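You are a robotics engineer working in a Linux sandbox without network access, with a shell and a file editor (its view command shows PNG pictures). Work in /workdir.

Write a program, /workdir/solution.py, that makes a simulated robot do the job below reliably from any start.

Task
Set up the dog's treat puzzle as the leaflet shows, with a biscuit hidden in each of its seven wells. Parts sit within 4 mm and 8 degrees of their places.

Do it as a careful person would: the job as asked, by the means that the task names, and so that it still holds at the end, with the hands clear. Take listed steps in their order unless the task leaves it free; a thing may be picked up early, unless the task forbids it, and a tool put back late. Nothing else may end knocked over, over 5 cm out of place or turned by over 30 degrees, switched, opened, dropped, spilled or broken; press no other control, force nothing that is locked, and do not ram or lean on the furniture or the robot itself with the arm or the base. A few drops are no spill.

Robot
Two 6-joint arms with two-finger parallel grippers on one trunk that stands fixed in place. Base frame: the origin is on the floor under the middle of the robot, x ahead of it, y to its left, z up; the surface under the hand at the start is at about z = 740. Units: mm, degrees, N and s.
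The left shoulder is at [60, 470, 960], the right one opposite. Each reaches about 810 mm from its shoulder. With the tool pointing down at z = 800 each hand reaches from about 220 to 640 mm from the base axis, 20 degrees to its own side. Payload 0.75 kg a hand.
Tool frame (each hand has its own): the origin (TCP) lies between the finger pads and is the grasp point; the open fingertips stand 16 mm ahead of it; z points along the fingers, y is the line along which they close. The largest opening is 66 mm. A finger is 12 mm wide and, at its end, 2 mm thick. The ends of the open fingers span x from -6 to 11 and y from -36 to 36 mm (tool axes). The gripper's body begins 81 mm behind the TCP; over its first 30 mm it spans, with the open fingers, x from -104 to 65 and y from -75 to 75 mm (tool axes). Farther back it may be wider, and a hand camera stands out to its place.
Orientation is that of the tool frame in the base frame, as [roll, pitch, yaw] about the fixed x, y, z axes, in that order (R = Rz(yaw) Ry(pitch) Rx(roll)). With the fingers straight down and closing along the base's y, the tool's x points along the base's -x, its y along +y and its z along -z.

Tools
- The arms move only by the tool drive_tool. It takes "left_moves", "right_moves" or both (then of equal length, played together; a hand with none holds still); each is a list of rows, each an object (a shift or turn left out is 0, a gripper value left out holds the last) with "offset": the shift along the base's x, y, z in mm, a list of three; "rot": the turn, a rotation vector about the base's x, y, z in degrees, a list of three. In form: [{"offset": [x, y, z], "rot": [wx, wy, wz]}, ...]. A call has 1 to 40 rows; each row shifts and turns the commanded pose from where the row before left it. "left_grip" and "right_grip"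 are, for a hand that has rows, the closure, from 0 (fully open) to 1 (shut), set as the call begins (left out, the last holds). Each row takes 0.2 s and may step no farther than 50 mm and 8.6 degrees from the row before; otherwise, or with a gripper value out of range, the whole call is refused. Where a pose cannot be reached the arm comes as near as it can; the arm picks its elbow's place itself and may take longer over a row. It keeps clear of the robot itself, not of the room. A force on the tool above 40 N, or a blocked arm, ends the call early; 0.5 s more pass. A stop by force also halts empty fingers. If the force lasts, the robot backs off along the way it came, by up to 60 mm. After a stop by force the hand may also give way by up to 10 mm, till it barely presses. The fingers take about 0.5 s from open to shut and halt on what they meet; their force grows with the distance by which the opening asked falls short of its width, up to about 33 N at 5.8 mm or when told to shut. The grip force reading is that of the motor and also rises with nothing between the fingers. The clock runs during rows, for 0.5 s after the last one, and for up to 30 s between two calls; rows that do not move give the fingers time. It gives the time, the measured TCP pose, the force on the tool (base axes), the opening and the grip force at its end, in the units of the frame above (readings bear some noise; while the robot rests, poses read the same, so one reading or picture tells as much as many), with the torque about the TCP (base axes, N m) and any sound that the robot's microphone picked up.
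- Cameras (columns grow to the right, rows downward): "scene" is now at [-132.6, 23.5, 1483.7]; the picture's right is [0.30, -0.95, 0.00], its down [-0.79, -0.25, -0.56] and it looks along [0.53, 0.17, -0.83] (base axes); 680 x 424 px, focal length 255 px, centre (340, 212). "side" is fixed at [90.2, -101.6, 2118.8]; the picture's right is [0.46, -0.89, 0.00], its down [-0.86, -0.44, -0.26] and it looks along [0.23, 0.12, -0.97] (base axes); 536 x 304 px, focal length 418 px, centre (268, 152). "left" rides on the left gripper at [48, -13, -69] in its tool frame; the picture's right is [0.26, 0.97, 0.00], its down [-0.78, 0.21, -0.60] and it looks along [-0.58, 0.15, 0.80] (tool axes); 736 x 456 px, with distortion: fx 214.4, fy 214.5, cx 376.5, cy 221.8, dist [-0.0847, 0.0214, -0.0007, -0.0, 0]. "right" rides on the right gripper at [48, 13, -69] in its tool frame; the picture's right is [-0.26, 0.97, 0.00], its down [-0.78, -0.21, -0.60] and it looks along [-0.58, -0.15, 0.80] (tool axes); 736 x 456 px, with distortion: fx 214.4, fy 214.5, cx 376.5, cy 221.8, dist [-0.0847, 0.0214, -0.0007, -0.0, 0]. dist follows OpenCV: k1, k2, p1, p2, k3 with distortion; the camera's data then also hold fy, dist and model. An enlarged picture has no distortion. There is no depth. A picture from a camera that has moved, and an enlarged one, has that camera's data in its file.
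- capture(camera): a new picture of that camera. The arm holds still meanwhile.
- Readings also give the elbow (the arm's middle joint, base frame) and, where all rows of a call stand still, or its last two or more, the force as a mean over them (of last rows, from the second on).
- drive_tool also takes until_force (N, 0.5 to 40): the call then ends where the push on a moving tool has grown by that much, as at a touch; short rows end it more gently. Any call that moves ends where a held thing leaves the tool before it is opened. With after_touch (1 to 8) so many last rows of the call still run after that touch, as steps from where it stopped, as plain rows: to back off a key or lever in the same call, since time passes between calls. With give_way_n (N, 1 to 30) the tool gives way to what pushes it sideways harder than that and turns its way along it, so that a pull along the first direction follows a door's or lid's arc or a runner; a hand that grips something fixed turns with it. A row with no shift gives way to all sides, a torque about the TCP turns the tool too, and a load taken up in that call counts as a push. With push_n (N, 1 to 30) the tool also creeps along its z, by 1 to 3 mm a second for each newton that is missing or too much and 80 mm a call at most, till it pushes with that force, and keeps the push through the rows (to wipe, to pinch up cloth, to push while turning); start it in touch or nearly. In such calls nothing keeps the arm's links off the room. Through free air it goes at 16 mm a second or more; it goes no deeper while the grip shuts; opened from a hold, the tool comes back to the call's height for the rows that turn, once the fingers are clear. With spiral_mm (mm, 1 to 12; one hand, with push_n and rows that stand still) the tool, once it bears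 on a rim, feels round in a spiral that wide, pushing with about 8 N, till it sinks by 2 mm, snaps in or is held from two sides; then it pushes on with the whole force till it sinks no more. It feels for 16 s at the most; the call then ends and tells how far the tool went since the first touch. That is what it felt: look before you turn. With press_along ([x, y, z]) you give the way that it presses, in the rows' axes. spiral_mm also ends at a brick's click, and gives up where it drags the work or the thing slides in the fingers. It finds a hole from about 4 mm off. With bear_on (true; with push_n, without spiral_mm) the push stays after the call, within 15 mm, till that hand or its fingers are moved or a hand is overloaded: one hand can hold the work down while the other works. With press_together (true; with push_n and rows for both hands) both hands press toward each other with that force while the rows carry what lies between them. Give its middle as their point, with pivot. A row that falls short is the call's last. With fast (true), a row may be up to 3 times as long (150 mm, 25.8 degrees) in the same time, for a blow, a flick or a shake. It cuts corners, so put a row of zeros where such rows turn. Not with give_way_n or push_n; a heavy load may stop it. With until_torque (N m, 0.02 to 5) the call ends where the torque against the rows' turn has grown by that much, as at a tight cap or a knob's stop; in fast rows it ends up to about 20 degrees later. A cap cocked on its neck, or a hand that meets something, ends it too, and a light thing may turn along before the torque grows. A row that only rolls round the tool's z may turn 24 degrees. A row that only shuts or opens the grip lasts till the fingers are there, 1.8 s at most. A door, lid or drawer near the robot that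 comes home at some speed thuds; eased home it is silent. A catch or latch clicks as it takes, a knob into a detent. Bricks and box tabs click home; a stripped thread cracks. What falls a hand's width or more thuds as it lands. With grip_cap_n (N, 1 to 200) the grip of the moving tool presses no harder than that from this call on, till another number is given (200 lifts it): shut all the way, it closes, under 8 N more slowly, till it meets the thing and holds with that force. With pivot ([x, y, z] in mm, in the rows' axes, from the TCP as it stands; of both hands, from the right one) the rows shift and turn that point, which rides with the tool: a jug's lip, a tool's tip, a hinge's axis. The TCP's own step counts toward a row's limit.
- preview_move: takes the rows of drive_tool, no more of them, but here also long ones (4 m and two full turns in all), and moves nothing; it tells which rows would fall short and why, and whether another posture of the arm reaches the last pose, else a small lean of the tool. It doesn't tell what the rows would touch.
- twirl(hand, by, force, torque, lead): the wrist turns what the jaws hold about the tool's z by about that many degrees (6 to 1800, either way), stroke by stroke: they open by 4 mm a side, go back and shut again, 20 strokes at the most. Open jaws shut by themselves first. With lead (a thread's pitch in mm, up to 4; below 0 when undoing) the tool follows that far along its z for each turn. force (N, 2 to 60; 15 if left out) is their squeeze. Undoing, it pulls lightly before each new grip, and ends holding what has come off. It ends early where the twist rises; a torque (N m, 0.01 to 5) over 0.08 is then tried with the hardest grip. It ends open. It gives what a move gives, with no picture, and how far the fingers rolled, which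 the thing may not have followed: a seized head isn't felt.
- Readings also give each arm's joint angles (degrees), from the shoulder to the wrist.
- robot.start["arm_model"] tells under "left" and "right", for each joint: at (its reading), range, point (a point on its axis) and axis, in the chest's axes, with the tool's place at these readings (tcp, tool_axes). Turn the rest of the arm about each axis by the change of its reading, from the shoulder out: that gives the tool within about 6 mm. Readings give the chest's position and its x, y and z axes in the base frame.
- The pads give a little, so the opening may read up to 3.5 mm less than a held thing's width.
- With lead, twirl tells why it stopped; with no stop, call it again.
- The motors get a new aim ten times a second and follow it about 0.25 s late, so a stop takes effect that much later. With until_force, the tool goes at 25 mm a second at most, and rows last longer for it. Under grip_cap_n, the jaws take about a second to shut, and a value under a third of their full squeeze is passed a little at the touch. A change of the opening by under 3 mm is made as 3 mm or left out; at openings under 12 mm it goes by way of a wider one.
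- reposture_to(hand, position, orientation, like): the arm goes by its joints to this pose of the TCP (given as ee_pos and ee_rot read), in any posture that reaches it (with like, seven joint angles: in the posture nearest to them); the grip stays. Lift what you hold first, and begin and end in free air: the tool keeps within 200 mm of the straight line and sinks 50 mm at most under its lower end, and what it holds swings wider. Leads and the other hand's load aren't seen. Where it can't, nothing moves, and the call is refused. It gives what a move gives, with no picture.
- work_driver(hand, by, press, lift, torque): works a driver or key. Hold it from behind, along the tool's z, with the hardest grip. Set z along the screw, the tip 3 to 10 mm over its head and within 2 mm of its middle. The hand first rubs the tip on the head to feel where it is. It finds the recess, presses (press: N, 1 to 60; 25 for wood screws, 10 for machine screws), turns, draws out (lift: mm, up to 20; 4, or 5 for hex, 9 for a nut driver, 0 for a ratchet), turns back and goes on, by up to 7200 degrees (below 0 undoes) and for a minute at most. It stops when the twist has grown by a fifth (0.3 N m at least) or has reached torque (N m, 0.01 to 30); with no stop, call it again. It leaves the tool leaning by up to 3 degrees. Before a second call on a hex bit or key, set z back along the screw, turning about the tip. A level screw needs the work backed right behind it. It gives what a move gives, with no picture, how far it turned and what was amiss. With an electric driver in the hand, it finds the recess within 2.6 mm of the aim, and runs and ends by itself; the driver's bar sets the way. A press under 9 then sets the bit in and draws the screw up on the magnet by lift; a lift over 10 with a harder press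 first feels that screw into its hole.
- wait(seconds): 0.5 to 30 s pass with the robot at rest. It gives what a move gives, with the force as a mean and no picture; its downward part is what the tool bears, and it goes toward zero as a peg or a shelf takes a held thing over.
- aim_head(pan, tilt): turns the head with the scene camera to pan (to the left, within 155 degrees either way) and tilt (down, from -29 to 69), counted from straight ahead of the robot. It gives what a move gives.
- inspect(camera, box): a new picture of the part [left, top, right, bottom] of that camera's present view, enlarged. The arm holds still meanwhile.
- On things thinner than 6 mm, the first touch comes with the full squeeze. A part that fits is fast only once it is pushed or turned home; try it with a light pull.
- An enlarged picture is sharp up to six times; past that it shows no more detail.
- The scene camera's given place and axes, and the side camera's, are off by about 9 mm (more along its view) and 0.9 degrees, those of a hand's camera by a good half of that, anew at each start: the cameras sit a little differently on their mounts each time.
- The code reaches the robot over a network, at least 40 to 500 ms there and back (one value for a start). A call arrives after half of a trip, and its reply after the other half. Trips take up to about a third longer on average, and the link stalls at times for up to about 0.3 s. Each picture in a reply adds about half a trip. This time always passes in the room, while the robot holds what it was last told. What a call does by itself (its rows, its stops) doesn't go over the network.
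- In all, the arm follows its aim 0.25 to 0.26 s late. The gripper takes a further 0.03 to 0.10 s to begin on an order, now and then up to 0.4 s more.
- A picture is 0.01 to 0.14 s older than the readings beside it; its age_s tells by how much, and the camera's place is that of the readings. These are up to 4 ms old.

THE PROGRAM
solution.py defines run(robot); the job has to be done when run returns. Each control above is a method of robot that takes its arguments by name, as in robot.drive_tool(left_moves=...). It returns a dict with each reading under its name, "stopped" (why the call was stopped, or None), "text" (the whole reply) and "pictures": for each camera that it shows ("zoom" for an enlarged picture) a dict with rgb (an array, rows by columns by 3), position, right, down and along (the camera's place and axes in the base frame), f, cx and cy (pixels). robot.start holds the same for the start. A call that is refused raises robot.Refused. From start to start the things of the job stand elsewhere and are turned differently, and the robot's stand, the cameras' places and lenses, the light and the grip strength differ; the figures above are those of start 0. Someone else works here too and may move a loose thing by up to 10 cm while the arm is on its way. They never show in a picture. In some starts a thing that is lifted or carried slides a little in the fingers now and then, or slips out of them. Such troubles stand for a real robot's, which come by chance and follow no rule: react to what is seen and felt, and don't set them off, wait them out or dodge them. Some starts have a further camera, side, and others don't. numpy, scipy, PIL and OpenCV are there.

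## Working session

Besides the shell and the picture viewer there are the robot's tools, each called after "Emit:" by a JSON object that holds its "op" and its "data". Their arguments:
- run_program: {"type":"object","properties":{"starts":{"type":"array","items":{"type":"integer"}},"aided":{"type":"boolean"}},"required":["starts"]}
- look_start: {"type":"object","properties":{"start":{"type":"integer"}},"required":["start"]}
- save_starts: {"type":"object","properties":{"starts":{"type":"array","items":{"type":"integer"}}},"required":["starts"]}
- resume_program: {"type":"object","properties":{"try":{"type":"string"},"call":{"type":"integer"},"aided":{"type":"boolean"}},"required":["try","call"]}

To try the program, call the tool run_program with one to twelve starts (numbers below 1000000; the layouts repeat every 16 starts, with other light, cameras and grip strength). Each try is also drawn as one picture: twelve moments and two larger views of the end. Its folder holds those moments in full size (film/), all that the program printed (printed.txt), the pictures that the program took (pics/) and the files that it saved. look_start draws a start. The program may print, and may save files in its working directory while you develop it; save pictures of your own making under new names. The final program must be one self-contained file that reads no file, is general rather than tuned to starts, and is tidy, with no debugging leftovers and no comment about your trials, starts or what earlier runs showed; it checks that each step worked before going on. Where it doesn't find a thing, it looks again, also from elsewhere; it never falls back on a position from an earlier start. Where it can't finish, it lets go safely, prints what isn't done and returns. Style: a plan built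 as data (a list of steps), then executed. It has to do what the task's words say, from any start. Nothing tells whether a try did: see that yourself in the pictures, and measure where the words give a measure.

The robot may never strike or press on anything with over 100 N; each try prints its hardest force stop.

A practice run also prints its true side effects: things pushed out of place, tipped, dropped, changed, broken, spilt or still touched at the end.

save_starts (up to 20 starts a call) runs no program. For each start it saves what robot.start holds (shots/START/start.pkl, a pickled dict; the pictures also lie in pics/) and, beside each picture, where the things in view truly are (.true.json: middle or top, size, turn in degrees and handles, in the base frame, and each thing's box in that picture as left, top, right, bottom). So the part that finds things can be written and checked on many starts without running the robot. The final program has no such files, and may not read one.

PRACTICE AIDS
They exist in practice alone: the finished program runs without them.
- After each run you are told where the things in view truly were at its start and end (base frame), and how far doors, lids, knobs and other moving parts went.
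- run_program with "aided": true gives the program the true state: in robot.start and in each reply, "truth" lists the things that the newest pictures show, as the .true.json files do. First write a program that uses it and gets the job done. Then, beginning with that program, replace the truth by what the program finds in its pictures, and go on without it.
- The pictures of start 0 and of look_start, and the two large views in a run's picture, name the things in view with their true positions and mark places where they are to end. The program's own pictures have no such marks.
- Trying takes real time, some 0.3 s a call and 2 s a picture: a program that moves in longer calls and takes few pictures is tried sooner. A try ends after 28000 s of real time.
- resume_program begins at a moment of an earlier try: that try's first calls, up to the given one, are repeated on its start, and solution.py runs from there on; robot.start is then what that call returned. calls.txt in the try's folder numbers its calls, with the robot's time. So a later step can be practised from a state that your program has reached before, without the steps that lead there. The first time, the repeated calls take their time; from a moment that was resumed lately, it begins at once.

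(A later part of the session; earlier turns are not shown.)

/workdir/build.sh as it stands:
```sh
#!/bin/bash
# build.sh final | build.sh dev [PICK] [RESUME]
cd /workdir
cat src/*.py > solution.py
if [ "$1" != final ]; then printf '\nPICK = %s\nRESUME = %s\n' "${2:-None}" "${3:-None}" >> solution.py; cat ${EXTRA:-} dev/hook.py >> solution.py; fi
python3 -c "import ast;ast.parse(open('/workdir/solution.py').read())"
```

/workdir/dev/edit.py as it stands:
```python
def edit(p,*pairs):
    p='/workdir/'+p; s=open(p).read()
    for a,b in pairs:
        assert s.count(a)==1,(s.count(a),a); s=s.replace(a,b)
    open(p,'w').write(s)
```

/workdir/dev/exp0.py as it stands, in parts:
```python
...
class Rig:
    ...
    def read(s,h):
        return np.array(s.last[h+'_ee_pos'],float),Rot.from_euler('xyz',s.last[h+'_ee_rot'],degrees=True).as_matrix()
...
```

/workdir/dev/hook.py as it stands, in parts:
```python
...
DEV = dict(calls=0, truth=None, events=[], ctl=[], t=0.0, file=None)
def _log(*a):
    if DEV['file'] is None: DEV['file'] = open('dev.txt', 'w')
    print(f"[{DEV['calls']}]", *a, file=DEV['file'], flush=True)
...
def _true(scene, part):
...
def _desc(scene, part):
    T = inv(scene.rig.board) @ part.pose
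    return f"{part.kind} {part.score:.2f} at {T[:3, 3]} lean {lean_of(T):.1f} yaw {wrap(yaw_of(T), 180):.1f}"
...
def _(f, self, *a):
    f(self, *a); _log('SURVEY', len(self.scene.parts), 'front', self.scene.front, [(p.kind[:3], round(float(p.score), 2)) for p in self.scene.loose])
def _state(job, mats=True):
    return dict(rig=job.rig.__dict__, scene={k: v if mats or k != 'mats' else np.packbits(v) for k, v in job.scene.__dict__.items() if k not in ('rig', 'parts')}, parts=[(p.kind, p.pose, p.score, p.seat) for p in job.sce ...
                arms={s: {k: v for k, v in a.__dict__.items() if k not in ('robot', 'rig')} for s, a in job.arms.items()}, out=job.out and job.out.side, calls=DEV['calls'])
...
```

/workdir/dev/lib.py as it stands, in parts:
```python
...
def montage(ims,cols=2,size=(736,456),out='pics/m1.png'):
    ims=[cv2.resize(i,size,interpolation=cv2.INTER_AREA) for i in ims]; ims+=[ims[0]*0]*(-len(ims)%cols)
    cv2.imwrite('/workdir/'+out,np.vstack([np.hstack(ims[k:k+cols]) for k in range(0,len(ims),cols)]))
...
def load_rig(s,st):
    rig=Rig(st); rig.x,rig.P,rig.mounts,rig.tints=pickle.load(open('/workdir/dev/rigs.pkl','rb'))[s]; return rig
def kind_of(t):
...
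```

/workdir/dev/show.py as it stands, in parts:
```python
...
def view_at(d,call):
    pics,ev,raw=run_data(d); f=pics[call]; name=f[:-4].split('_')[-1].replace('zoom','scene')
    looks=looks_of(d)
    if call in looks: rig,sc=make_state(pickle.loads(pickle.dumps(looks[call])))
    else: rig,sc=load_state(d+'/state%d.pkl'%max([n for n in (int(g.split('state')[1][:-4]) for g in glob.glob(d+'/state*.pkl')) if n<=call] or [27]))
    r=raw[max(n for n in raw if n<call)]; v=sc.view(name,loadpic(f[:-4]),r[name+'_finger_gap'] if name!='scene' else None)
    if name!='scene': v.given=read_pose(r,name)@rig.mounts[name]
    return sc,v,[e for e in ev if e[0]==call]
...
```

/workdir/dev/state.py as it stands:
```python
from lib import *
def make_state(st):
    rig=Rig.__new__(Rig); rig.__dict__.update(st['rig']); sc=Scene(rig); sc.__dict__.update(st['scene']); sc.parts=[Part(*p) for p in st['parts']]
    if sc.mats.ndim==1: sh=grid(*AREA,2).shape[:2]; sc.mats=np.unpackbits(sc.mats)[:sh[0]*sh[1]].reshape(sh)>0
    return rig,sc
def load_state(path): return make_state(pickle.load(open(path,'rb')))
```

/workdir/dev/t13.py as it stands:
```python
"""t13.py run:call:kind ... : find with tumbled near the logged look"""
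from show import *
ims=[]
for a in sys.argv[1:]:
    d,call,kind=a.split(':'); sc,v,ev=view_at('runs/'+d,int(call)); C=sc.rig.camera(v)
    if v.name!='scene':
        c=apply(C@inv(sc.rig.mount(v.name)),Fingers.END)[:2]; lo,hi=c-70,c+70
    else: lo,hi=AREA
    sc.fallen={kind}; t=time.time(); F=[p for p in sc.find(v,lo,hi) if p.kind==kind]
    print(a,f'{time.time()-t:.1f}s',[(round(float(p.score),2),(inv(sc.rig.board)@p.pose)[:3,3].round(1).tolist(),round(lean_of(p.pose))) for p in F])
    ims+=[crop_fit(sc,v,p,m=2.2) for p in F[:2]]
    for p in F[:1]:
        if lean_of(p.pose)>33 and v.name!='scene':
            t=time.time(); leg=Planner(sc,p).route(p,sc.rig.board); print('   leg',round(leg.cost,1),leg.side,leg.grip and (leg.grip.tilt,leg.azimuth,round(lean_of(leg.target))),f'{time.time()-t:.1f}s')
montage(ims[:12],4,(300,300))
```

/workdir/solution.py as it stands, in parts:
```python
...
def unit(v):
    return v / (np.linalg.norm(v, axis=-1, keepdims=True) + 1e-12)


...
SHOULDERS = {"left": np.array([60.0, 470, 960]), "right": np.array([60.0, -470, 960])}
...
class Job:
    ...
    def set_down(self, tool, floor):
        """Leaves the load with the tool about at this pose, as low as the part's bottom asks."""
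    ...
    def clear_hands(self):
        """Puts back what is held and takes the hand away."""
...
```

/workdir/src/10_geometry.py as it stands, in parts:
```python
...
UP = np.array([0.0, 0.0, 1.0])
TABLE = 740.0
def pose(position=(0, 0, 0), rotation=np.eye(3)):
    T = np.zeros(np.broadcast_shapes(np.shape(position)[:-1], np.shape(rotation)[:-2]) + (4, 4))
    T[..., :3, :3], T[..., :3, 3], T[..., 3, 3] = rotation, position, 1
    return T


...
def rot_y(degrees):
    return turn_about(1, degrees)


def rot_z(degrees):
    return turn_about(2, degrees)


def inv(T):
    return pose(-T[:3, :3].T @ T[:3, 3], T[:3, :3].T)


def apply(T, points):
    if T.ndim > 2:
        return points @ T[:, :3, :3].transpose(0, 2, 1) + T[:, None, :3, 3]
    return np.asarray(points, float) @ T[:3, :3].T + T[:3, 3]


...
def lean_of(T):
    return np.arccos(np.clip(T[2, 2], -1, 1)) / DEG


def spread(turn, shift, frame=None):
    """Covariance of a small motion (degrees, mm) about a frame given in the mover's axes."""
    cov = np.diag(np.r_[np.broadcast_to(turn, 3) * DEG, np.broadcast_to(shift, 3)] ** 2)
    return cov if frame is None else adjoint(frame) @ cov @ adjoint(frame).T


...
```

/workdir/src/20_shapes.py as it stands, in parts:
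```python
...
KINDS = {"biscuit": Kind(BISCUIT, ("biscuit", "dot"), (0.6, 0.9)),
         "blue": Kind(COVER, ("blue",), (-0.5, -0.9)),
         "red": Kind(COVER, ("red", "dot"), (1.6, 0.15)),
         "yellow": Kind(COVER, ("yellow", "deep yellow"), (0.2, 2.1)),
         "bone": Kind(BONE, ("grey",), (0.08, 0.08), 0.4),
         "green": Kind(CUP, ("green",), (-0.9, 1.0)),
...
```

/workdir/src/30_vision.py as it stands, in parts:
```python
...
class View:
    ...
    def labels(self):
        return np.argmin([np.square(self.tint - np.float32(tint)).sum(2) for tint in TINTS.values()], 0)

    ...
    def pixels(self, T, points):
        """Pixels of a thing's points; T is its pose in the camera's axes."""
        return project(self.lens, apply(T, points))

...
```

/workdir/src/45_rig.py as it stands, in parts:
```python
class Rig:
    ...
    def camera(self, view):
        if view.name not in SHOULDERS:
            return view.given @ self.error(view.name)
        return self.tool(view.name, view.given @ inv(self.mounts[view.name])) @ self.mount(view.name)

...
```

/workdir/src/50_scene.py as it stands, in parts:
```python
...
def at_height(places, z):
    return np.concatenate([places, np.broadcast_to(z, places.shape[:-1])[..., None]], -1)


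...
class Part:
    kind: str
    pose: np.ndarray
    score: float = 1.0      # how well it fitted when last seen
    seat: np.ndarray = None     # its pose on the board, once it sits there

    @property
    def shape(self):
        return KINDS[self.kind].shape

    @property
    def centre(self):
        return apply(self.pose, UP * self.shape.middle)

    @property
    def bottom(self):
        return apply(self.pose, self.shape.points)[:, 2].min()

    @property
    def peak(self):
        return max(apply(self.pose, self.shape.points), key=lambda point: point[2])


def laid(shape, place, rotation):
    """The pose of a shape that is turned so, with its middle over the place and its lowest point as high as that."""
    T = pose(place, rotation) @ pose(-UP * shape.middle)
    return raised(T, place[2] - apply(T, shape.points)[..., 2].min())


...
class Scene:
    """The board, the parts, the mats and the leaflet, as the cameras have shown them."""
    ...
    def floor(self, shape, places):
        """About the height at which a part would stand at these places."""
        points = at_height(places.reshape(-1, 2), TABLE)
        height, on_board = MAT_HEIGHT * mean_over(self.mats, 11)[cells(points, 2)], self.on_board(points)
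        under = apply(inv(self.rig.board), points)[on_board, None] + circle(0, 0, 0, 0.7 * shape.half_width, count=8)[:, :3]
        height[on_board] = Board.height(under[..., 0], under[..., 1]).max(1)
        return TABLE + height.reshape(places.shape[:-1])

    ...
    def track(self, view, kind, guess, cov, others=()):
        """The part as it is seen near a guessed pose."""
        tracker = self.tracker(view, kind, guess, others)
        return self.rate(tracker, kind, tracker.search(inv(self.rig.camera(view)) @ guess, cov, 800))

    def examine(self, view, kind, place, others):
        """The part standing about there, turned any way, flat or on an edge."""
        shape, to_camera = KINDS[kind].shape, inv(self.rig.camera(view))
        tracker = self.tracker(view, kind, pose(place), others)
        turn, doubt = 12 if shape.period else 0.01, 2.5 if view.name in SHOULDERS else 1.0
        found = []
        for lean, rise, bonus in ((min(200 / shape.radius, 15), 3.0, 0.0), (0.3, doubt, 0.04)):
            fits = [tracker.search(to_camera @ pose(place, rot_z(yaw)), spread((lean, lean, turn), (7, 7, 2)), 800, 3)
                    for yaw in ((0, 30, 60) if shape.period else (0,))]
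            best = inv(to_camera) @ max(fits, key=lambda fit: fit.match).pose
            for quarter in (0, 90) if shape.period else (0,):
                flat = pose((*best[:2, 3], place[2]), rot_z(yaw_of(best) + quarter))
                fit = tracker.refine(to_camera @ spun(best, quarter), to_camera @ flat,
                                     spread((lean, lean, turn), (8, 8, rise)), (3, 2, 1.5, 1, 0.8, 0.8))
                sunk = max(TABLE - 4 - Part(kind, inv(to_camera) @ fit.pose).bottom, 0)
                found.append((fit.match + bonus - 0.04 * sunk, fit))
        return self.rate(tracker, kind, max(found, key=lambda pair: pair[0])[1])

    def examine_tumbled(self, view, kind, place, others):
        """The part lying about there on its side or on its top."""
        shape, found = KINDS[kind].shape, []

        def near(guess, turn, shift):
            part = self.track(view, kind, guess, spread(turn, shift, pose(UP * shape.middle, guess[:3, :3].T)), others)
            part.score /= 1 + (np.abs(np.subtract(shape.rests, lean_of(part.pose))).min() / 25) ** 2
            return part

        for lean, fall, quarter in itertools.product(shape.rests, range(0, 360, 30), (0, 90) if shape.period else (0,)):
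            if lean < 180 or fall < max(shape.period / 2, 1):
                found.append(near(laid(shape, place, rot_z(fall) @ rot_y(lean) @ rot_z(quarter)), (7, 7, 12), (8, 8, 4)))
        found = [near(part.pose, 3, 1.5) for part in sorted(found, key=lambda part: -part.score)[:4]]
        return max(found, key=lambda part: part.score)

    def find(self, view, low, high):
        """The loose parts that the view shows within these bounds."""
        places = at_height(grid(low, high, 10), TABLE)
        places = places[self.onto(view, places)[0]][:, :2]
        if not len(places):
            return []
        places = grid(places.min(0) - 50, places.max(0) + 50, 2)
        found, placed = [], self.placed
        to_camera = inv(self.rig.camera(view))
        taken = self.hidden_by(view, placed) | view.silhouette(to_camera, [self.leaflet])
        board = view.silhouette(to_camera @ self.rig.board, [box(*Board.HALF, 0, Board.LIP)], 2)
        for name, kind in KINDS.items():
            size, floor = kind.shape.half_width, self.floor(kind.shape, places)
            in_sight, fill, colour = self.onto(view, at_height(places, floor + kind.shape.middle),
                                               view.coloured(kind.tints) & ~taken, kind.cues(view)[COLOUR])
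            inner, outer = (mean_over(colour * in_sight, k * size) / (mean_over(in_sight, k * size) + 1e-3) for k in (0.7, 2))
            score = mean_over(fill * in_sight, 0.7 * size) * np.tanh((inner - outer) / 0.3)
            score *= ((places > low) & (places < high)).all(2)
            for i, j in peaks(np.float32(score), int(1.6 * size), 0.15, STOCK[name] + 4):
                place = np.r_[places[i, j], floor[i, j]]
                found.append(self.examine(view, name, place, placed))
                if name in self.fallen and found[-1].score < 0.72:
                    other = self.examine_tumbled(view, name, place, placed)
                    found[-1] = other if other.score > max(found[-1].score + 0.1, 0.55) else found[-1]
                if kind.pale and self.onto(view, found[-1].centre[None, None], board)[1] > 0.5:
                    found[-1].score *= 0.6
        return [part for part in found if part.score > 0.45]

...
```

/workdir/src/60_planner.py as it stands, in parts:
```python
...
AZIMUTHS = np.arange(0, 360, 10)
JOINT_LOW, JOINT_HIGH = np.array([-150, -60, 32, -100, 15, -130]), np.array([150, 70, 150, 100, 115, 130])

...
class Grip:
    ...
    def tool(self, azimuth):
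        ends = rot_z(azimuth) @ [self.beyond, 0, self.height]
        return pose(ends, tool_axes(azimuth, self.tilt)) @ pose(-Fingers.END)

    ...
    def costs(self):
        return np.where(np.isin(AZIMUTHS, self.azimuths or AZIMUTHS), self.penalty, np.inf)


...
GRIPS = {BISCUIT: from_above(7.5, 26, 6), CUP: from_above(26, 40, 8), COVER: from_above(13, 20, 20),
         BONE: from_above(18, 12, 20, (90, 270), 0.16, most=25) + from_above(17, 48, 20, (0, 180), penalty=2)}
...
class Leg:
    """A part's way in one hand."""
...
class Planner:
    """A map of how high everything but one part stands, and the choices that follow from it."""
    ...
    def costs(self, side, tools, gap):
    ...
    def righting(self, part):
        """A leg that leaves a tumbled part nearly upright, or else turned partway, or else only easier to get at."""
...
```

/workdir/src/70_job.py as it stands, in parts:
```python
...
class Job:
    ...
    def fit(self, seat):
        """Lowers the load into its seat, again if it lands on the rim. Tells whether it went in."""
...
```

View /workdir/pics/m1.png

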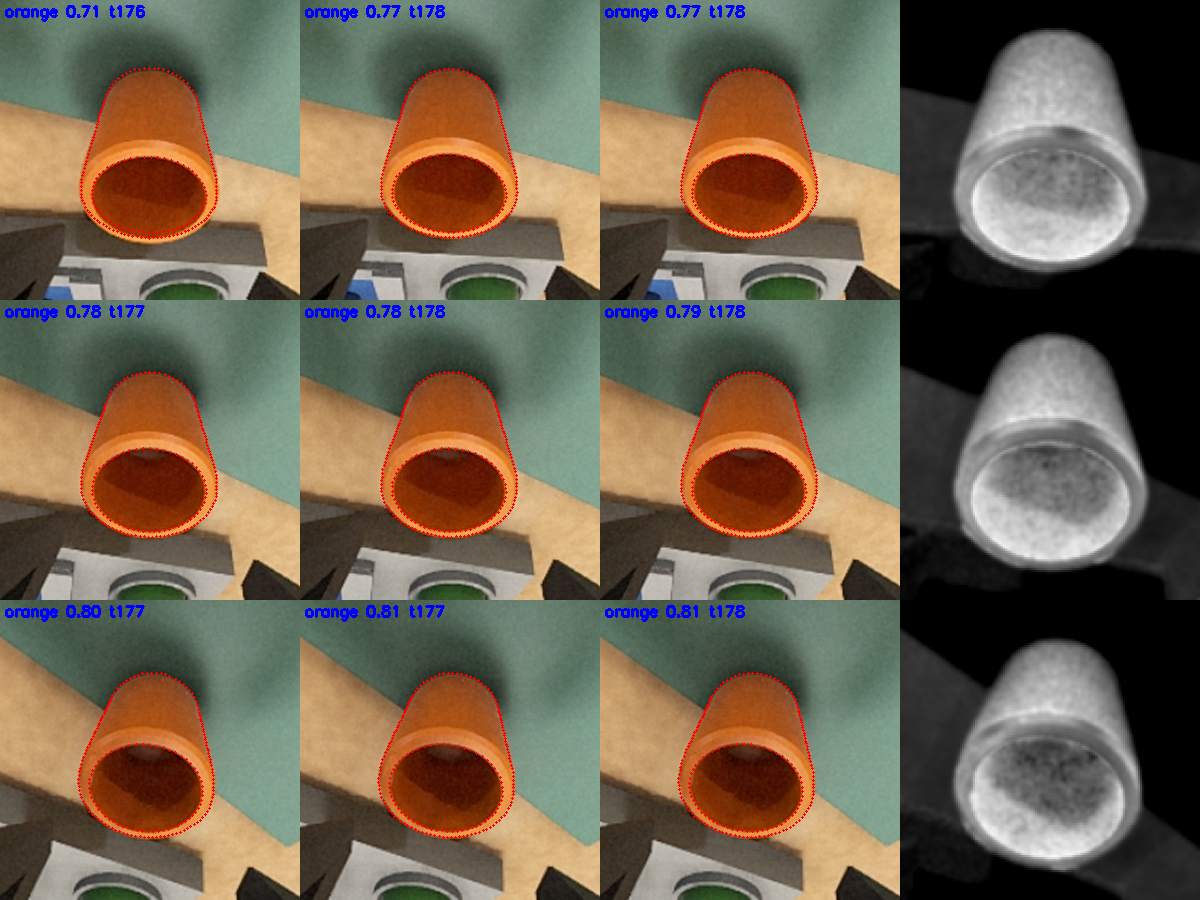

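```bash
cd /workdir && cat > dev/t14.py <<'EOF'
from show import *
ims=[]
f=Scene.examine_tumbled
def g(self,view,kind,place,others):
    r=f(self,view,kind,place,others); print(' seed',apply(inv(self.rig.board),place),'->',round(r.score,2),(inv(self.rig.board)@r.pose)[:3,3],round(lean_of(r.pose))); return r
Scene.examine_tumbled=g
for call in (547,560,643):
    sc,v,ev=view_at('runs/013_start6',call); sc.fallen={'orange'}
    c=apply(sc.rig.board,(-200,19,0))[:2]; sc.find(v,c-60,c+60)
    T=inv(sc.rig.camera(v))@sc.rig.board; c=v.pixels(T,np.array([-200,19,30.])).astype(int)
    lab=v.labels[max(c[1]-70,0):c[1]+70,c[0]-70:c[0]+70]
    pal=np.array([(150,190,220),(130,150,100),(128,128,128),(60,120,180),(40,40,140),(0,128,255),(0,80,200),(0,255,255),(0,180,180),(0,0,255),(0,200,0),(255,0,0)],np.uint8)
    ims.append(pal[lab])
montage(ims,3,(300,300))
EOF
python3 dev/t14.py
```

```text
 seed [-160.08   15.73    0.  ] -> 0.57 [-193.12   20.86   43.88] 177
 seed [-163.26   22.21    0.  ] -> 0.74 [-199.62   19.43   50.41] 178
 seed [-166.19   30.7     0.  ] -> 0.59 [-197.21   18.63   47.86] 177
```

View /workdir/pics/m1.png

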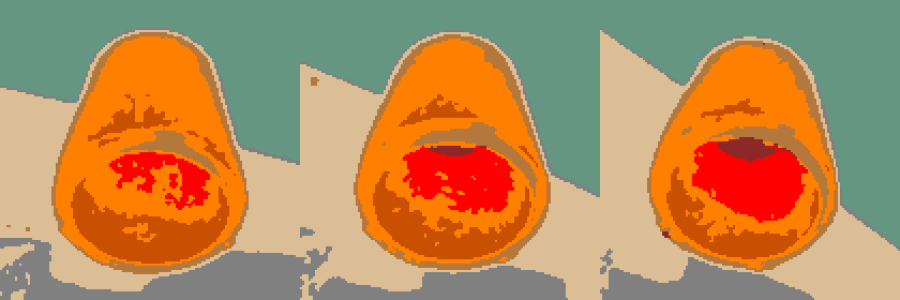

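```bash
cd /workdir && cat > /tmp/e1.py <<'EOF'
import sys; sys.path.insert(0,'dev')
from edit import edit
s=open('src/50_scene.py').read()
a=s.index('    def examine_tumbled'); b=s.index('    def find(')
s=s[:a]+'''    def examine_tumbled(self, view, kind, place, others):
        """The part lying about there on its side or on its top."""
        shape = KINDS[kind].shape

        def near(place, rotation, turn, shift):
            guess = laid(shape, at_height(place[:2], self.floor(shape, place[:2])), rotation)
            part = self.track(view, kind, guess, spread(turn, (shift, shift, 4), pose(UP * shape.middle, rotation.T)), others)
            part.score /= 1 + (np.abs(np.subtract(shape.rests, lean_of(part.pose))).min() / 25) ** 2 + part.sunk / 12
            return part

        found = [near(place, rot_z(fall) @ rot_y(lean) @ rot_z(quarter), (7, 7, 12), 10)
                 for lean, fall, quarter in itertools.product(shape.rests, range(0, 360, 30), (0, 90) if shape.period else (0,))
                 if lean < 180 or fall < max(shape.period / 2, 1)]
        for shift in (7, 3):
            found = [near(part.centre, part.pose[:3, :3], 5, shift) for part in sorted(found, key=lambda part: -part.score)[:4]]
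        return max(found, key=lambda part: part.score)

'''+s[b:]
open('src/50_scene.py','w').write(s)
edit('src/50_scene.py',
('''    @property
    def peak(self):''','''    @property
    def sunk(self):
        """How far the pose has it in the table, beyond what a fit may be off."""
        return max(TABLE - 4 - self.bottom, 0)

    @property
    def peak(self):'''),
('''                sunk = max(TABLE - 4 - Part(kind, inv(to_camera) @ fit.pose).bottom, 0)
                found.append((fit.match + bonus - 0.04 * sunk, fit))''','''                found.append((fit.match + bonus - 0.04 * Part(kind, inv(to_camera) @ fit.pose).sunk, fit))'''))
EOF
python3 /tmp/e1.py; python3 dev/t14.py; python3 dev/t13.py 014_start14:304:bone 014_start15:328:green
```

```text
 seed [-160.08   15.73    0.  ] -> 0.77 [-200.17   19.23   51.5 ] 178
 seed [-163.26   22.21    0.  ] -> 0.78 [-200.16   19.33   51.21] 178
 seed [-166.19   30.7     0.  ] -> 0.8 [-199.37   17.83   50.64] 178
014_start14:304:bone 18.2s [(0.6, [11.8, -142.6, -0.0], 0)]
014_start15:328:green 1.5s []
```

```bash
cd /workdir
cat > dev/topple.py <<'EOF'

# ================================================================ DEV: drop parts on purpose
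TOPPLE = [("biscuit", 90), ("green", 100), ("orange", 140), ("blue", 115), ("bone", 100)]
def _topple(job, kind, lean):
    best = []
    for part in [p for p in job.scene.loose if p.kind == kind and lean_of(p.pose) < 20 and not getattr(p, 'used', 0)]:
        pl = Planner(job.scene, part)
        for side, shoulder in SHOULDERS.items():
            outward = unit((part.centre - shoulder) * (1, 1, 0))
            spots = pl.spots(part, shoulder + 500 * outward)[:3]
            for grip in GRIPS[part.shape]:
                take = grip.costs + pl.costs(side, part.pose @ grip.tool(AZIMUTHS), grip.wide)
                az = AZIMUTHS[take.argmin()]
                if take.min() > 25: continue
                for sign, (cramped, spot), h in itertools.product((-1, 1), spots, (3, 25, 50, 75)):
                    targets = laid(part.shape, spot[:3, 3] + UP * h, rot_z(AZIMUTHS) @ rot_y(sign * lean) @ rot_z(-az))
                    c = take.min() + pl.costs(side, targets @ grip.tool(az), grip.loose) + 3 * cramped + h / 10
                    best.append((Leg(c.min(), side, grip, az, targets[c.argmin()], False), part))
    leg, part = min(best, key=lambda x: x[0].cost)
    _log('TOPPLE', kind, lean, leg.cost, leg.side, leg.grip.tilt, Part(kind, leg.target).bottom)
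    if not np.isfinite(leg.cost): return
    route = Planner.route; Planner.route = lambda *a: leg
    try:
        for _ in range(3):
            if job.take(part, leg, None): break
        else: return
    finally: Planner.route = route
    job.set_down(leg.target @ inv(job.load.held), Part(kind, leg.target).bottom); part.used = 1
_stock = Job.take_stock
def _first_stock(self):
    Job.take_stock = _stock; _stock(self)
    for kind, lean in TOPPLE:
        try: _topple(self, kind, lean)
        except Setback: self.clear_hands()
    self.scene.fallen |= {k for k, _ in TOPPLE}; self.scene.failures.clear()
    _stock(self)
Job.take_stock = _first_stock
EOF
sed -i 's/JOINT_HIGH = np.array/JOINT_HIGH = np.array/' src/60_planner.py
python3 - <<'EOF'
import sys; sys.path.insert(0,'/workdir/dev')
from edit import edit
edit('/workdir/dev/hook.py',("    f(self, *a); _log('SURVEY', len(self.scene.parts), 'front', self.scene.front, [(p.kind[:3], round(float(p.score), 2)) for p in self.scene.loose])",
"    f(self, *a); _log('SURVEY', len(self.scene.parts), 'front', self.scene.front, [(p.kind[:3], round(float(p.score), 2)) for p in self.scene.loose])\n    for p in self.scene.loose:\n        if lean_of(p.pose) > 25: _log('  TUMBLED', _desc(self.scene, p), _true(self.scene, p))"))
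EOF
EXTRA=dev/topple.py ./build.sh dev "(0,7,8,13,14,15)"; tail -5 solution.py | cut -c1-100
```

```text
    try: _run(_Robot(robot))
    except Exception: _log(traceback.format_exc()); print(traceback.format_exc()[-600:])
    _log('END', f"t {DEV['t']:.0f} cpu {time.process_time():.0f} real {time.time() - DEV['t0']:.0f}"
    pickle.dump(DEV.get('raw'), open('raw.pkl', 'wb')); pickle.dump(DEV.get('looks', {}), open('look
    pickle.dump((DEV['events'], DEV['ctl']), open('events.pkl', 'wb'))Traceback (most recent call last):
  File "<stdin>", line 3, in <module>
  File "/workdir/dev/edit.py", line 2, in edit
    p='/workdir/'+p; s=open(p).read()
                       ~~~~^^^
FileNotFoundError: [Errno 2] No such file or directory: '/workdir//workdir/dev/hook.py'
```

Emit:
{"op": "run_program", "data": {"starts": [9,14], "aided": true}}

```text
start 9: the program ran to its end; ended at 967 s after 202 calls; force stops 2, the hardest at 62 N; side effects: puzzle stop on the floor; picture: runs/015_start9/film.png
truly, at the start (base frame, mm): dog puzzle board middle [450.0, -10.0, 759.0], turned -90.0 degrees; round dog biscuit middle [311.0, -122.0, 747.0], turned 156.0 degrees; round dog biscuit middle [491.0, -265.0, 754.0], turned 147.0 degrees; round dog biscuit middle [612.0, -189.0, 747.0], turned -6.0 degrees; round dog biscuit middle [284.0, -252.0, 747.0], turned -63.0 degrees; round dog biscuit middle [404.0, -291.0, 754.0], turned 90.0 degrees; round dog biscuit middle [431.0, -342.0, 754.0], turned 72.0 degrees; round dog biscuit middle [576.0, -71.0, 747.0], turned -153.0 degrees; blue sliding cover middle [421.0, 189.0, 760.0], turned -88.0 degrees; red sliding cover middle [457.0, 390.0, 753.0], turned 14.0 degrees; yellow sliding cover middle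 [315.0, -56.0, 753.0], turned -6.0 degrees; bone stop block middle [337.0, 425.0, 754.0], turned 86.0 degrees; green hiding cup middle [528.0, 320.0, 769.0], turned 102.0 degrees; orange hiding cup middle [276.0, 252.0, 768.0], turned 169.0 degrees; orange hiding cup middle [572.0, -460.0, 762.0], turned 26.0 degrees; green hiding cup middle [707.0, -286.0, 762.0], turned -21.0 degrees
truly, at the end (base frame, mm): dog puzzle board middle [453.0, -8.0, 759.0], turned -91.0 degrees; round dog biscuit middle [330.0, -93.0, 750.0], turned -162.0 degrees; round dog biscuit middle [491.0, -265.0, 754.0], turned 147.0 degrees; round dog biscuit middle [612.0, -189.0, 747.0], turned -6.0 degrees; round dog biscuit middle [284.0, -252.0, 747.0], turned -63.0 degrees; round dog biscuit middle [403.0, -291.0, 754.0], turned 90.0 degrees; round dog biscuit middle [501.0, 88.0, 757.0], turned 121.0 degrees; round dog biscuit middle [576.0, -71.0, 747.0], turned -153.0 degrees; blue sliding cover middle [413.0, 74.0, 781.0], turned -91.0 degrees; red sliding cover middle [457.0, 390.0, 753.0], turned 14.0 degrees; yellow sliding cover middle [315.0, -56.0, 753.0], turned -6.0 degrees; bone stop block middle [-730.0, 1240.0, 14.0], turned -97.0 degrees; green hiding cup middle [528.0, 320.0, 769.0], turned 102.0 degrees; orange hiding cup middle [276.0, 252.0, 768.0], turned 169.0 degrees; orange hiding cup middle [577.0, -459.0, 762.0], turned 27.0 degrees; green hiding cup middle [496.0, -338.0, 767.0], turned -1.0 degrees
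Stopped: a bone part was not found. Not done: put bone to (80.3, -43.0); put green to (-96.0, 46.0); put orange to (-32.0, 46.0)

start 14: the program ran to its end; ended at 279 s after 126 calls; force stops 0; side effects: none; picture: runs/015_start14/film.png
truly, at the start (base frame, mm): dog puzzle board middle [446.0, 11.0, 759.0], turned -90.0 degrees; round dog biscuit middle [451.0, -475.0, 747.0], turned -103.0 degrees; round dog biscuit middle [272.0, -142.0, 747.0], turned -76.0 degrees; round dog biscuit middle [318.0, -19.0, 747.0], turned -52.0 degrees; round dog biscuit middle [286.0, 85.0, 747.0], turned -48.0 degrees; round dog biscuit middle [402.0, -280.0, 754.0], turned 90.0 degrees; round dog biscuit middle [317.0, -322.0, 754.0], turned -39.0 degrees; round dog biscuit middle [645.0, -482.0, 747.0], turned 153.0 degrees; blue sliding cover middle [440.0, 205.0, 760.0], turned -90.0 degrees; red sliding cover middle [309.0, 223.0, 760.0], turned -83.0 degrees; yellow sliding cover middle [461.0, 444.0, 753.0], turned -112.0 degrees; bone stop block middle [340.0, 348.0, 760.0], turned -77.0 degrees; green hiding cup middle [554.0, 359.0, 766.0], turned 1.0 degrees; orange hiding cup middle [604.0, 126.0, 762.0], turned 80.0 degrees; orange hiding cup middle [506.0, -302.0, 769.0], turned -149.0 degrees; green hiding cup middle [603.0, 51.0, 762.0], turned -32.0 degrees
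truly, at the end (base frame, mm): dog puzzle board middle [446.0, 11.0, 759.0], turned -90.0 degrees; round dog biscuit middle [451.0, -475.0, 747.0], turned -103.0 degrees; round dog biscuit middle [272.0, -142.0, 747.0], turned -76.0 degrees; round dog biscuit middle [318.0, -19.0, 747.0], turned -52.0 degrees; round dog biscuit middle [286.0, 85.0, 747.0], turned -48.0 degrees; round dog biscuit middle [402.0, -280.0, 754.0], turned 90.0 degrees; round dog biscuit middle [317.0, -322.0, 754.0], turned -39.0 degrees; round dog biscuit middle [645.0, -482.0, 747.0], turned 153.0 degrees; blue sliding cover middle [440.0, 205.0, 760.0], turned -90.0 degrees; red sliding cover middle [309.0, 223.0, 760.0], turned -83.0 degrees; yellow sliding cover middle [461.0, 444.0, 753.0], turned -112.0 degrees; bone stop block middle [340.0, 348.0, 760.0], turned -77.0 degrees; green hiding cup middle [554.0, 359.0, 766.0], turned 1.0 degrees; orange hiding cup middle [604.0, 126.0, 762.0], turned 80.0 degrees; orange hiding cup middle [506.0, -302.0, 769.0], turned -149.0 degrees; green hiding cup middle [606.0, 32.0, 762.0], turned -45.0 degrees
Setback: row 5 steps farther than a row can; nothing moved
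Setback: row 5 steps farther than a row can; nothing moved
Setback: row 5 steps farther than a row can; nothing moved
Setback: row 5 steps farther than a row can; nothing moved
Setback: row 5 steps farther than a row can; nothing moved
Setback: row 5 steps farther than a row can; nothing moved
Setback: row 5 steps farther than a row can; nothing moved
Setback: row 5 steps farther than a row can; nothing moved
Setback: row 5 steps farther than a row can; nothing moved
Setback: row 5 steps farther than a row can; nothing moved
Stopped: no way was found to put biscuit to (-96.0, 46.0). Not done: put biscuit to (-96.0, 46.0); put blue to (80.3, -43.0); slide blue to (-81.0, -43.0); put bone to (80.3, -43.0); put green to (-96.0, 46.0); put orange to (-32.0, 46.0)
```

```bash
cd /workdir && python3 - <<'EOF'
import sys; sys.path.insert(0,'/workdir/dev')
from edit import edit
edit('dev/hook.py',("    f(self, *a); _log('SURVEY', len(self.scene.parts), 'front', self.scene.front, [(p.kind[:3], round(float(p.score), 2)) for p in self.scene.loose])",
"    f(self, *a); _log('SURVEY', len(self.scene.parts), 'front', self.scene.front, [(p.kind[:3], round(float(p.score), 2)) for p in self.scene.loose])\n    for p in self.scene.loose:\n        if lean_of(p.pose) > 25: _log('  TUMBLED', _desc(self.scene, p), _true(self.scene, p))"))
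EOF
dev/sq 015_start9 27 125 "found\|track\| move" | cut -c1-230; echo; dev/sq 015_start14 27 130 "found\|track\| move" | head -50
```

```text
[27] board 0.87/996 off [-0.1 0.1 0.1 -0.2 -0.7 -0.3] rest [-0. 0. 0. -0.1 -0.2 -0.1]
[27] TOPPLE biscuit 90 5.6015876986839945 left 45 743.0
[27] TAKE biscuit 0.77 at [121.8 -133.7 -0. ] lean 0.0 yaw 89.5 left tilt 45 cost 5.6 final False
[28] follow right [260. -520. 1020.] -> [1.1 1. 0. 0.2 -0.4 0.5] q [-14. -29. 126. -2. 86. -13.]
[30] follow left [314.3 -123.3 808.1] -> [-1.5 0.6 -2.2 -0.1 0.4 0.1] q [-77. 56. 58. 47. 50. -85.]
[32] follow left [308.9 -113.8 775.5] -> [-0.6 -0. 0.5 -0.3 0.3 -0.2] q [-77. 58. 62. 51. 46. -91.]
[36] TOOK ('left', 45, 340, 5.6, False)
[37] REPLY drive_tool None time_s: 121.4 | left_ee_pos: [294.0, -13.4, 804.1] | left_ee_rot: [145.4, -19.5, 86.3] | left_wrist_force: [-0.2, 3.0, 1.8] | left_moment: [-0.15, -0.03, -0.1] | l
[38] REPLY drive_tool None time_s: 123.2 | left_ee_pos: [293.5, -12.8, 802.8] | left_ee_rot: [146.5, -20.7, 84.8] | left_wrist_force: [-1.8, 11.3, 2.2] | left_moment: [-0.11, 0.04, -0.07] | 
[38] follow left [281.8 27.8 782. ] -> [17.9 -43.1 24.9 -34.4 -17.4 22.8] q [-77. 53. 63. 39. 76. 10.]
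[40] REPLY drive_tool None time_s: 127.4 | left_ee_pos: [295.7, -34.0, 792.2] | left_ee_rot: [138.8, -5.4, 98.8] | left_wrist_force: [2.4, -8.6, -1.7] | left_moment: [-0.03, -0.03, -0.03] | 
[41] REPLY drive_tool None time_s: 129.8 | left_ee_pos: [316.7, -74.4, 802.6] | left_ee_rot: [132.7, 39.5, 131.8] | left_wrist_force: [-1.4, 11.3, 2.8] | left_moment: [-0.02, 0.13, -0.09] | 
[43] REPLY drive_tool None time_s: 132.4 | left_ee_pos: [316.7, -74.1, 803.1] | left_ee_rot: [132.5, 40.2, 132.2] | left_wrist_force: [-2.4, 14.9, 3.9] | left_moment: [-0.08, 0.13, -0.12] | 
[43] follow left [318.7 -77.8 847.1] -> [0.1 0.6 -36.9 -0.5 -0.3 0.5] q [-81. 70. 39. 60. 82. -67.]
[43] TOPPLE green 100 6.548532488240632 right 50 750.0
[43] TAKE green 0.79 at [292.7 265.5 -1.3] lean 8.1 yaw 89.5 right tilt 50 cost 6.5 final False
[44] REPLY drive_tool None time_s: 133.9 | left_ee_pos: [316.9, -74.5, 802.6] | left_ee_rot: [132.8, 40.7, 132.6] | left_wrist_force: [0.6, -2.5, 2.5] | left_moment: [0.08, 0.07, 0.19] | lef
[44] follow left [260. 520. 1020.] -> [59. -597.6 -210.4 26.8 -57.3 -26.4] q [-81. 70. 39. 60. 82. -68.]
[45] follow right [712.4 -299.5 817.1] -> [-0.5 0.1 -0.7 -0.3 -0. 0. ] q [5. 58. 57. 58. 46. -95.]
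[47] follow right [710.5 -284.5 805.7] -> [0.2 0.1 -1.1 0. 0. 0.2] q [5. 64. 47. 52. 53. -82.]
[50] TOOK ('right', 50, 60, 6.5, False)
[52] follow right [516. -309.8 794.7] -> [-1.5 1.2 -1.4 0.5 0. -0.3] q [35. 58. 60. -41. 97. -45.]
[57] follow right [516.1 -308.7 825.6] -> [-0.1 0.4 1.7 0.4 -0.2 0. ] q [35. 54. 61. -42. 99. -47.]
[57] TOPPLE orange 140 135.5478395485362 right 50 743.0
[57] TAKE orange 0.81 at [465. 124.9 -1. ] lean 3.0 yaw 89.5 right tilt 50 cost 135.5 final False
[58] follow right [584.1 -474.1 818.1] -> [-0.6 -0.9 -0.6 -0.6 0.1 -0.2] q [-15. 58. 53. 39. 94. -121.]
[60] follow right [583.3 -462.3 805.6] -> [0. -1.4 -0.2 -0.4 -0.1 0. ] q [-15. 61. 52. 42. 95. -121.]
[63] TOOK ('right', 50, 100, 135.5, False)
[65] REPLY drive_tool stopped in row 25 (right hand): the force on the tool passed its limit at 62 N (the readings are from after the stop); the commanded pose is now the measured one time_s
[65] SETBACK stopped in row 25 (right hand): the force on the tool passed its limit at 62 N (the readings are from after the stop); the commanded pose is now the measured one
[67] follow right [584.3 -463.4 799.7] -> [-0. 3.5 7.2 0.4 -1.5 0.9] q [-14. 60. 54. 42. 93. -124.]
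[72] follow right [585.2 -464.2 824.9] -> [-1.4 0.8 1.3 0.4 -0.5 0.9] q [-15. 58. 55. 44. 94. -124.]
[73] follow right [583.8 -463.5 850. ] -> [-1.9 -0.8 1.3 0.1 -0.2 0.4] q [-15. 55. 56. 44. 96. -122.]
[74] follow right [260. -520. 1020.] -> [1.6 2. 4.3 0.2 -0.4 0.2] q [-14. -29. 125. -2. 87. -12.]
[75] reposture [-0.2 0.4 0. 0.2 -0.3 -0.2] time_s: 238.4 | left_ee_pos: [316.7, -74.5, 801.3] | left_ee_rot: [132.6, 40.6, 132.4] | left_wrist_force: [-0.6, 1.1, 1.6] | left_moment: [-0.
[75] TOPPLE blue 115 11.330934747711243 left 45 797.0
[75] TAKE blue 0.95 at [-187.7 -19.4 6.9] lean 0.1 yaw 1.1 left tilt 45 cost 11.3 final False
[76] REPLY drive_tool None time_s: 240.2 | left_ee_pos: [340.7, -56.7, 814.2] | left_ee_rot: [131.5, 37.7, 136.0] | left_wrist_force: [-0.9, 10.9, 2.7] | left_moment: [-0.12, -0.06, -0.15] |
[78] REPLY drive_tool stopped in row 4 (left hand): the force on the tool passed its limit at 40 N (the readings are from after the stop); the commanded pose is now the measured one time_s: 
[78] SETBACK stopped in row 4 (left hand): the force on the tool passed its limit at 40 N (the readings are from after the stop); the commanded pose is now the measured one
[79] follow left [448.6 184.8 850. ] -> [6.3 -1.1 12.8 -0. -2. -0.7] q [-17. 36. 90. -59. 70. 123.]
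[80] follow left [260. 520. 1020.] -> [1. -7.3 6.3 -0.4 3.1 -2. ] q [12. -28. 123. -3. 87. 15.]
[81] reposture [0.1 -1.2 0.3 0.4 -0.5 -0.2] time_s: 263.6 | left_ee_pos: [261.0, 518.7, 1017.0] | left_ee_rot: [-179.3, -1.3, 179.8] | left_wrist_force: [5.0, 0.8, 2.4] | left_moment: [-0
[81] TOPPLE bone 100 8.161087749057497 left -20 790.0
[81] TAKE bone 0.96 at [-424.6 -100.3 -0.1] lean 0.1 yaw -5.2 left tilt -20 cost 8.2 final False
[82] follow left [355.8 420.3 807.8] -> [-0.9 0.1 0.8 -0.1 0.1 -0.2] q [-8. 21. 117. -5. 62. -2.]
[84] follow left [343.6 430.1 790.1] -> [0.6 1. 0.3 -0.1 -0.4 0.2] q [-6. 22. 120. -5. 57. -1.]
[87] TOOK ('left', -20, 270, 8.2, False)
[89] follow left [572. 435.1 837.2] -> [-1.6 -0.3 -1.7 0.4 0.3 -0.5] q [18. 62. 64. -75. 98. 129.]
[94] follow left [572.1 435.1 876.6] -> [-0.6 0. -0.8 0.1 0.2 0.1] q [18. 56. 68. -76. 97. 127.]
[95] follow left [571.5 435.1 880.8] -> [0.2 0.3 -0.2 0.1 -0.2 0. ] q [18. 55. 68. -76. 97. 127.]
[97] follow left [260. 520. 1020.] -> [-1. -1. 0.7 -0.1 0.2 -0.2] q [14. -30. 125. -4. 84. 15.]
[98] reposture [-0. 0.3 -0.5 0.2 0.2 -0.3] time_s: 310.9 | left_ee_pos: [258.7, 519.0, 1018.6] | left_ee_rot: [-179.8, 0.1, 179.8] | left_wrist_force: [-3.1, 0.5, -1.5] | left_moment: [-
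[101] board 0.95/1273 off [0. -0. -1.3 -2.2 3.1 0. ] rest [0. -0. -0. -0. 0. 0.]
[106] SURVEY 14 front 254.0 [('red', 0.96), ('blu', 0.95), ('bis', 0.93), ('gre', 0.84), ('ora', 0.83), ('ora', 0.81), ('bis', 0.81), ('bis', 0.81), ('bis', 0.81), ('bis', 0.79), ('bis', 0.7
[106] STEP 0 put biscuit to (-96.0, 46.0) t 315 cpu 107 real 457
[106] TAKE biscuit 0.81 at [334.5 -14.5 7. ] lean 0.0 yaw -89.2 right tilt 0 cost 3.7 final False
[107] follow right [441.5 -333.9 817. ] -> [-0.8 -0.8 3. 0. -0.5 -0.2] q [20. 23. 108. -2. 52. 2.]
[109] follow right [440.7 -333.7 789.9] -> [-0.2 -0.2 0.6 0. -0.2 0.1] q [22. 24. 113. -8. 41. -2.]
[112] TOOK ('right', 0, 30, 3.8, False)
[113] follow right [325.8 21.1 780.5] -> [-1.3 -0.7 -1.5 0.2 -0.1 -0.1] q [62. 53. 58. -2. 71. 4.]
[118] follow right [325.3 19.6 799.5] -> [1.1 0.7 2.6 0.4 -0.2 0.1] q [62. 51. 58. -2. 73. 3.]
[118] STEP 0 put biscuit to (-96.0, 46.0) t 406 cpu 113 real 518
[118] TAKE biscuit 0.80 at [-18.9 -133.5 3.4] lean 6.3 yaw -59.2 left tilt 5 cost 1.8 final True
[119] follow right [260. -520. 1020.] -> [1.6 -1.9 4.5 -0.2 -0.2 0.4] q [-14. -29. 125. -2. 87. -13.]
[120] REPLY drive_tool None time_s: 423.5 | left_ee_pos: [321.6, 13.3, 821.0] | left_ee_rot: [-171.0, 2.2, 131.3] | left_wrist_force: [-0.1, 1.7, 2.8] | left_mean force: [-0.08, 0.78, 2.17] 
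[120] follow left [328.1 18.7 814.6] -> [-1.6 -0.5 1.4 -0. 0.1 -0.3] q [-57. 41. 74. -10. 62. -4.]
[122] follow left [326.4 16.2 777.8] -> [0.3 1.2 -0.3 0.3 0.2 0.1] q [-59. 44. 77. -4. 53. 1.]


[27] board 0.75/1054 off [0. -0. 0.1 0.5 -0.2 -0.3] rest [0. -0. 0. 0.1 0. -0.2]
[27] TOPPLE biscuit 90 5.615645498477558 left 45 743.0
[27] TAKE biscuit 0.84 at [150.2 -177.3 -0.1] lean 0.0 yaw 89.5 left tilt 45 cost 5.6 final False
[28] follow right [260. -520. 1020.] -> [0.1 1.3 0.2 -0.2 -0.3 0.3] q [-15. -29. 125. 2. 85. -15.]
[30] REPLY drive_tool None time_s: 94.4 | left_ee_pos: [248.5, -145.9, 825.5] | left_ee_rot: [179.5, 47.0, 156.9] | left_wrist_force: [0.4, 4.1, 4.0] | left_moment: [0.17, 0.15, 0.06] | left
[30] follow left [262. -136.2 808.1] -> [-2.3 0.7 12.6 0.3 0.1 0.1] q [-85. 57. 55. 52. 55. -88.]
[32] REPLY drive_tool None time_s: 96.6 | left_ee_pos: [249.9, -147.7, 825.3] | left_ee_rot: [179.9, 47.0, 157.0] | left_wrist_force: [-1.1, 12.4, 5.3] | left_moment: [0.21, 0.18, 0.04] | le
[32] follow left [266.6 -139.4 773.8] -> [-5.4 2.1 46.6 0.1 0.2 -0. ] q [-84. 57. 54. 52. 55. -88.]
[37] REPLY drive_tool None time_s: 109.5 | left_ee_pos: [256.0, -156.2, 828.8] | left_ee_rot: [-176.3, 49.8, 159.0] | left_wrist_force: [-1.1, 2.3, 2.9] | left_moment: [0.03, 0.14, 0.0] | le
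[38] REPLY drive_tool None time_s: 112.5 | left_ee_pos: [254.9, -163.4, 827.7] | left_ee_rot: [-172.9, 49.3, 160.7] | left_wrist_force: [-1.4, -3.8, 3.5] | left_moment: [0.13, 0.11, 0.17] | 
[39] REPLY drive_tool None time_s: 115.3 | left_ee_pos: [250.5, -164.1, 827.6] | left_ee_rot: [-172.0, 48.8, 161.6] | left_wrist_force: [1.1, -2.5, 3.2] | left_moment: [0.15, 0.1, 0.15] | le
[40] REPLY drive_tool None time_s: 118.3 | left_ee_pos: [252.9, -163.1, 827.8] | left_ee_rot: [-171.5, 49.2, 162.6] | left_wrist_force: [-0.5, -2.6, 3.7] | left_moment: [0.23, 0.36, 0.12] | 
[43] NOTE failure
[43] TOOK None
[43] TAKE biscuit 0.89 at [152.3 -174.8 -1.3] lean 0.1 yaw 89.5 left tilt 45 cost 5.6 final False
[44] follow left [264.5 -138.3 806.8] -> [-1.4 4.8 26.1 1.1 -0.1 0.4] q [-84. 56. 54. 51. 57. -86.]
[46] REPLY drive_tool None time_s: 132.6 | left_ee_pos: [256.8, -153.9, 826.6] | left_ee_rot: [-176.8, 48.4, 159.9] | left_wrist_force: [-1.2, -3.2, 2.9] | left_moment: [0.12, 0.01, 0.15] | 
[46] follow left [266.5 -139.2 773.8] -> [2.1 -4.2 47.8 -2.5 -0.5 0.5] q [-84. 58. 53. 53. 53. -90.]
[52] REPLY drive_tool None time_s: 149.0 | left_ee_pos: [255.3, -162.7, 827.6] | left_ee_rot: [-172.6, 49.5, 161.7] | left_wrist_force: [0.0, 0.0, 4.9] | left_moment: [0.21, 0.39, 0.09] | le
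[53] REPLY drive_tool None time_s: 152.0 | left_ee_pos: [254.3, -164.9, 829.7] | left_ee_rot: [-171.7, 50.5, 162.1] | left_wrist_force: [0.1, -2.2, 4.6] | left_moment: [0.23, 0.48, 0.12] | l
[55] REPLY drive_tool None time_s: 158.8 | left_ee_pos: [252.9, -164.8, 829.5] | left_ee_rot: [-171.5, 50.4, 162.5] | left_wrist_force: [-1.0, -5.7, 5.6] | left_moment: [0.26, 0.44, 0.11] | 
[57] NOTE failure
[57] TOOK None
[57] TAKE biscuit 0.88 at [152.8 -175. -1.3] lean 0.0 yaw 89.5 left tilt 45 cost 5.6 final False
[58] follow left [264.3 -138.7 806.9] -> [2.2 -0.3 26.5 0.7 -0.8 0.5] q [-84. 57. 52. 52. 57. -86.]
[60] REPLY drive_tool None time_s: 169.3 | left_ee_pos: [255.6, -153.1, 827.8] | left_ee_rot: [-176.8, 48.9, 159.5] | left_wrist_force: [0.0, -1.6, 2.2] | left_moment: [0.12, 0.02, 0.16] | l
[60] follow left [266.4 -138.9 773.7] -> [1. -3.7 49.2 -2.7 -0.9 0.1] q [-84. 57. 55. 54. 53. -91.]
[65] REPLY drive_tool None time_s: 182.2 | left_ee_pos: [252.5, -161.7, 826.9] | left_ee_rot: [-173.0, 48.7, 161.0] | left_wrist_force: [0.2, 3.0, 2.8] | left_moment: [0.09, 0.12, 0.1] | lef
[66] REPLY drive_tool None time_s: 184.8 | left_ee_pos: [252.5, -164.1, 829.2] | left_ee_rot: [-171.6, 50.4, 162.0] | left_wrist_force: [1.2, -4.3, 6.5] | left_moment: [0.31, 0.77, 0.09] | l
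[69] REPLY drive_tool None time_s: 195.4 | left_ee_pos: [252.6, -164.3, 830.8] | left_ee_rot: [-171.7, 51.6, 161.6] | left_wrist_force: [1.2, -9.3, 7.5] | left_moment: [0.34, 0.79, 0.17] | l
[71] NOTE failure
[71] TOOK None
[71] TOPPLE green 100 8.940801867133215 left 35 797.0
[71] TAKE green 0.79 at [-41.6 158.1 -1.3] lean 6.4 yaw 89.5 left tilt 35 cost 8.9 final False
[72] follow left [595.7 60.3 819.1] -> [-24.2 1.2 9.4 0. 12.1 5. ] q [-36. 53. 55. -17. 44. 30.]
[74] follow left [601.2 57.9 805.8] -> [-24.4 7.3 13.9 0.3 11.5 6.4] q [-34. 57. 48. -20. 51. 28.]
[85] NOTE failure
[85] TOOK None
[85] TAKE green 0.77 at [-38.8 158.5 -1.4] lean 0.7 yaw 89.5 left tilt 35 cost 8.9 final False
[86] follow left [600.4 58.3 819. ] -> [-33.3 13.5 -23.3 3.6 11.4 2.1] q [-34. 58. 50. -19. 50. 33.]
[88] follow left [604.3 38.7 805.9] -> [-28.8 12.6 -25.7 1.3 9.4 3.7] q [-36. 63. 45. -19. 48. 30.]
[90] REPLY drive_tool None time_s: 247.9 | left_ee_pos: [606.1, 15.8, 896.3] | left_ee_rot: [-175.5, 37.0, 127.5] | left_wrist_force: [-3.8, 2.6, 0.9] | left_moment: [-0.15, -0.12, 0.04] | l
[91] REPLY drive_tool None time_s: 248.7 | left_ee_pos: [605.9, 16.4, 892.9] | left_ee_rot: [-175.1, 36.7, 128.2] | left_wrist_force: [0.8, -0.7, -0.3] | left_moment: [0.12, 0.08, -0.05] | l
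[92] REPLY drive_tool None time_s: 249.5 | left_ee_pos: [604.6, 17.6, 882.0] | left_ee_rot: [-174.7, 35.5, 128.6] | left_wrist_force: [-0.2, -0.4, -2.6] | left_moment: [0.15, 0.14, -0.03] | 
[93] REPLY drive_tool None time_s: 250.3 | left_ee_pos: [604.1, 17.8, 880.6] | left_ee_rot: [-174.6, 35.4, 128.7] | left_wrist_force: [1.1, -0.5, -3.2] | left_moment: [0.11, 0.18, -0.05] | l
[94] REPLY drive_tool None time_s: 251.1 | left_ee_pos: [604.1, 17.8, 880.7] | left_ee_rot: [-174.6, 35.4, 128.7] | left_wrist_force: [0.7, -0.6, -3.0] | left_moment: [0.14, 0.16, -0.03] | l
[95] REPLY drive_tool None time_s: 251.9 | left_ee_pos: [605.1, 16.9, 885.0] | left_ee_rot: [-174.3, 35.8, 129.5] | left_wrist_force: [0.4, 1.0, -2.8] | left_moment: [-0.13, -0.12, 0.04] | l
[96] REPLY drive_tool None time_s: 252.7 | left_ee_pos: [604.8, 16.6, 887.3] | left_ee_rot: [-174.3, 36.0, 129.5] | left_wrist_force: [0.0, 0.8, -2.5] | left_moment: [-0.1, -0.1, 0.04] | lef
[97] REPLY drive_tool None time_s: 253.6 | left_ee_pos: [604.8, 16.4, 887.6] | left_ee_rot: [-174.3, 36.0, 129.5] | left_wrist_force: [1.6, 0.3, -2.5] | left_moment: [0.0, 0.04, -0.01] | lef
[99] NOTE failure
```

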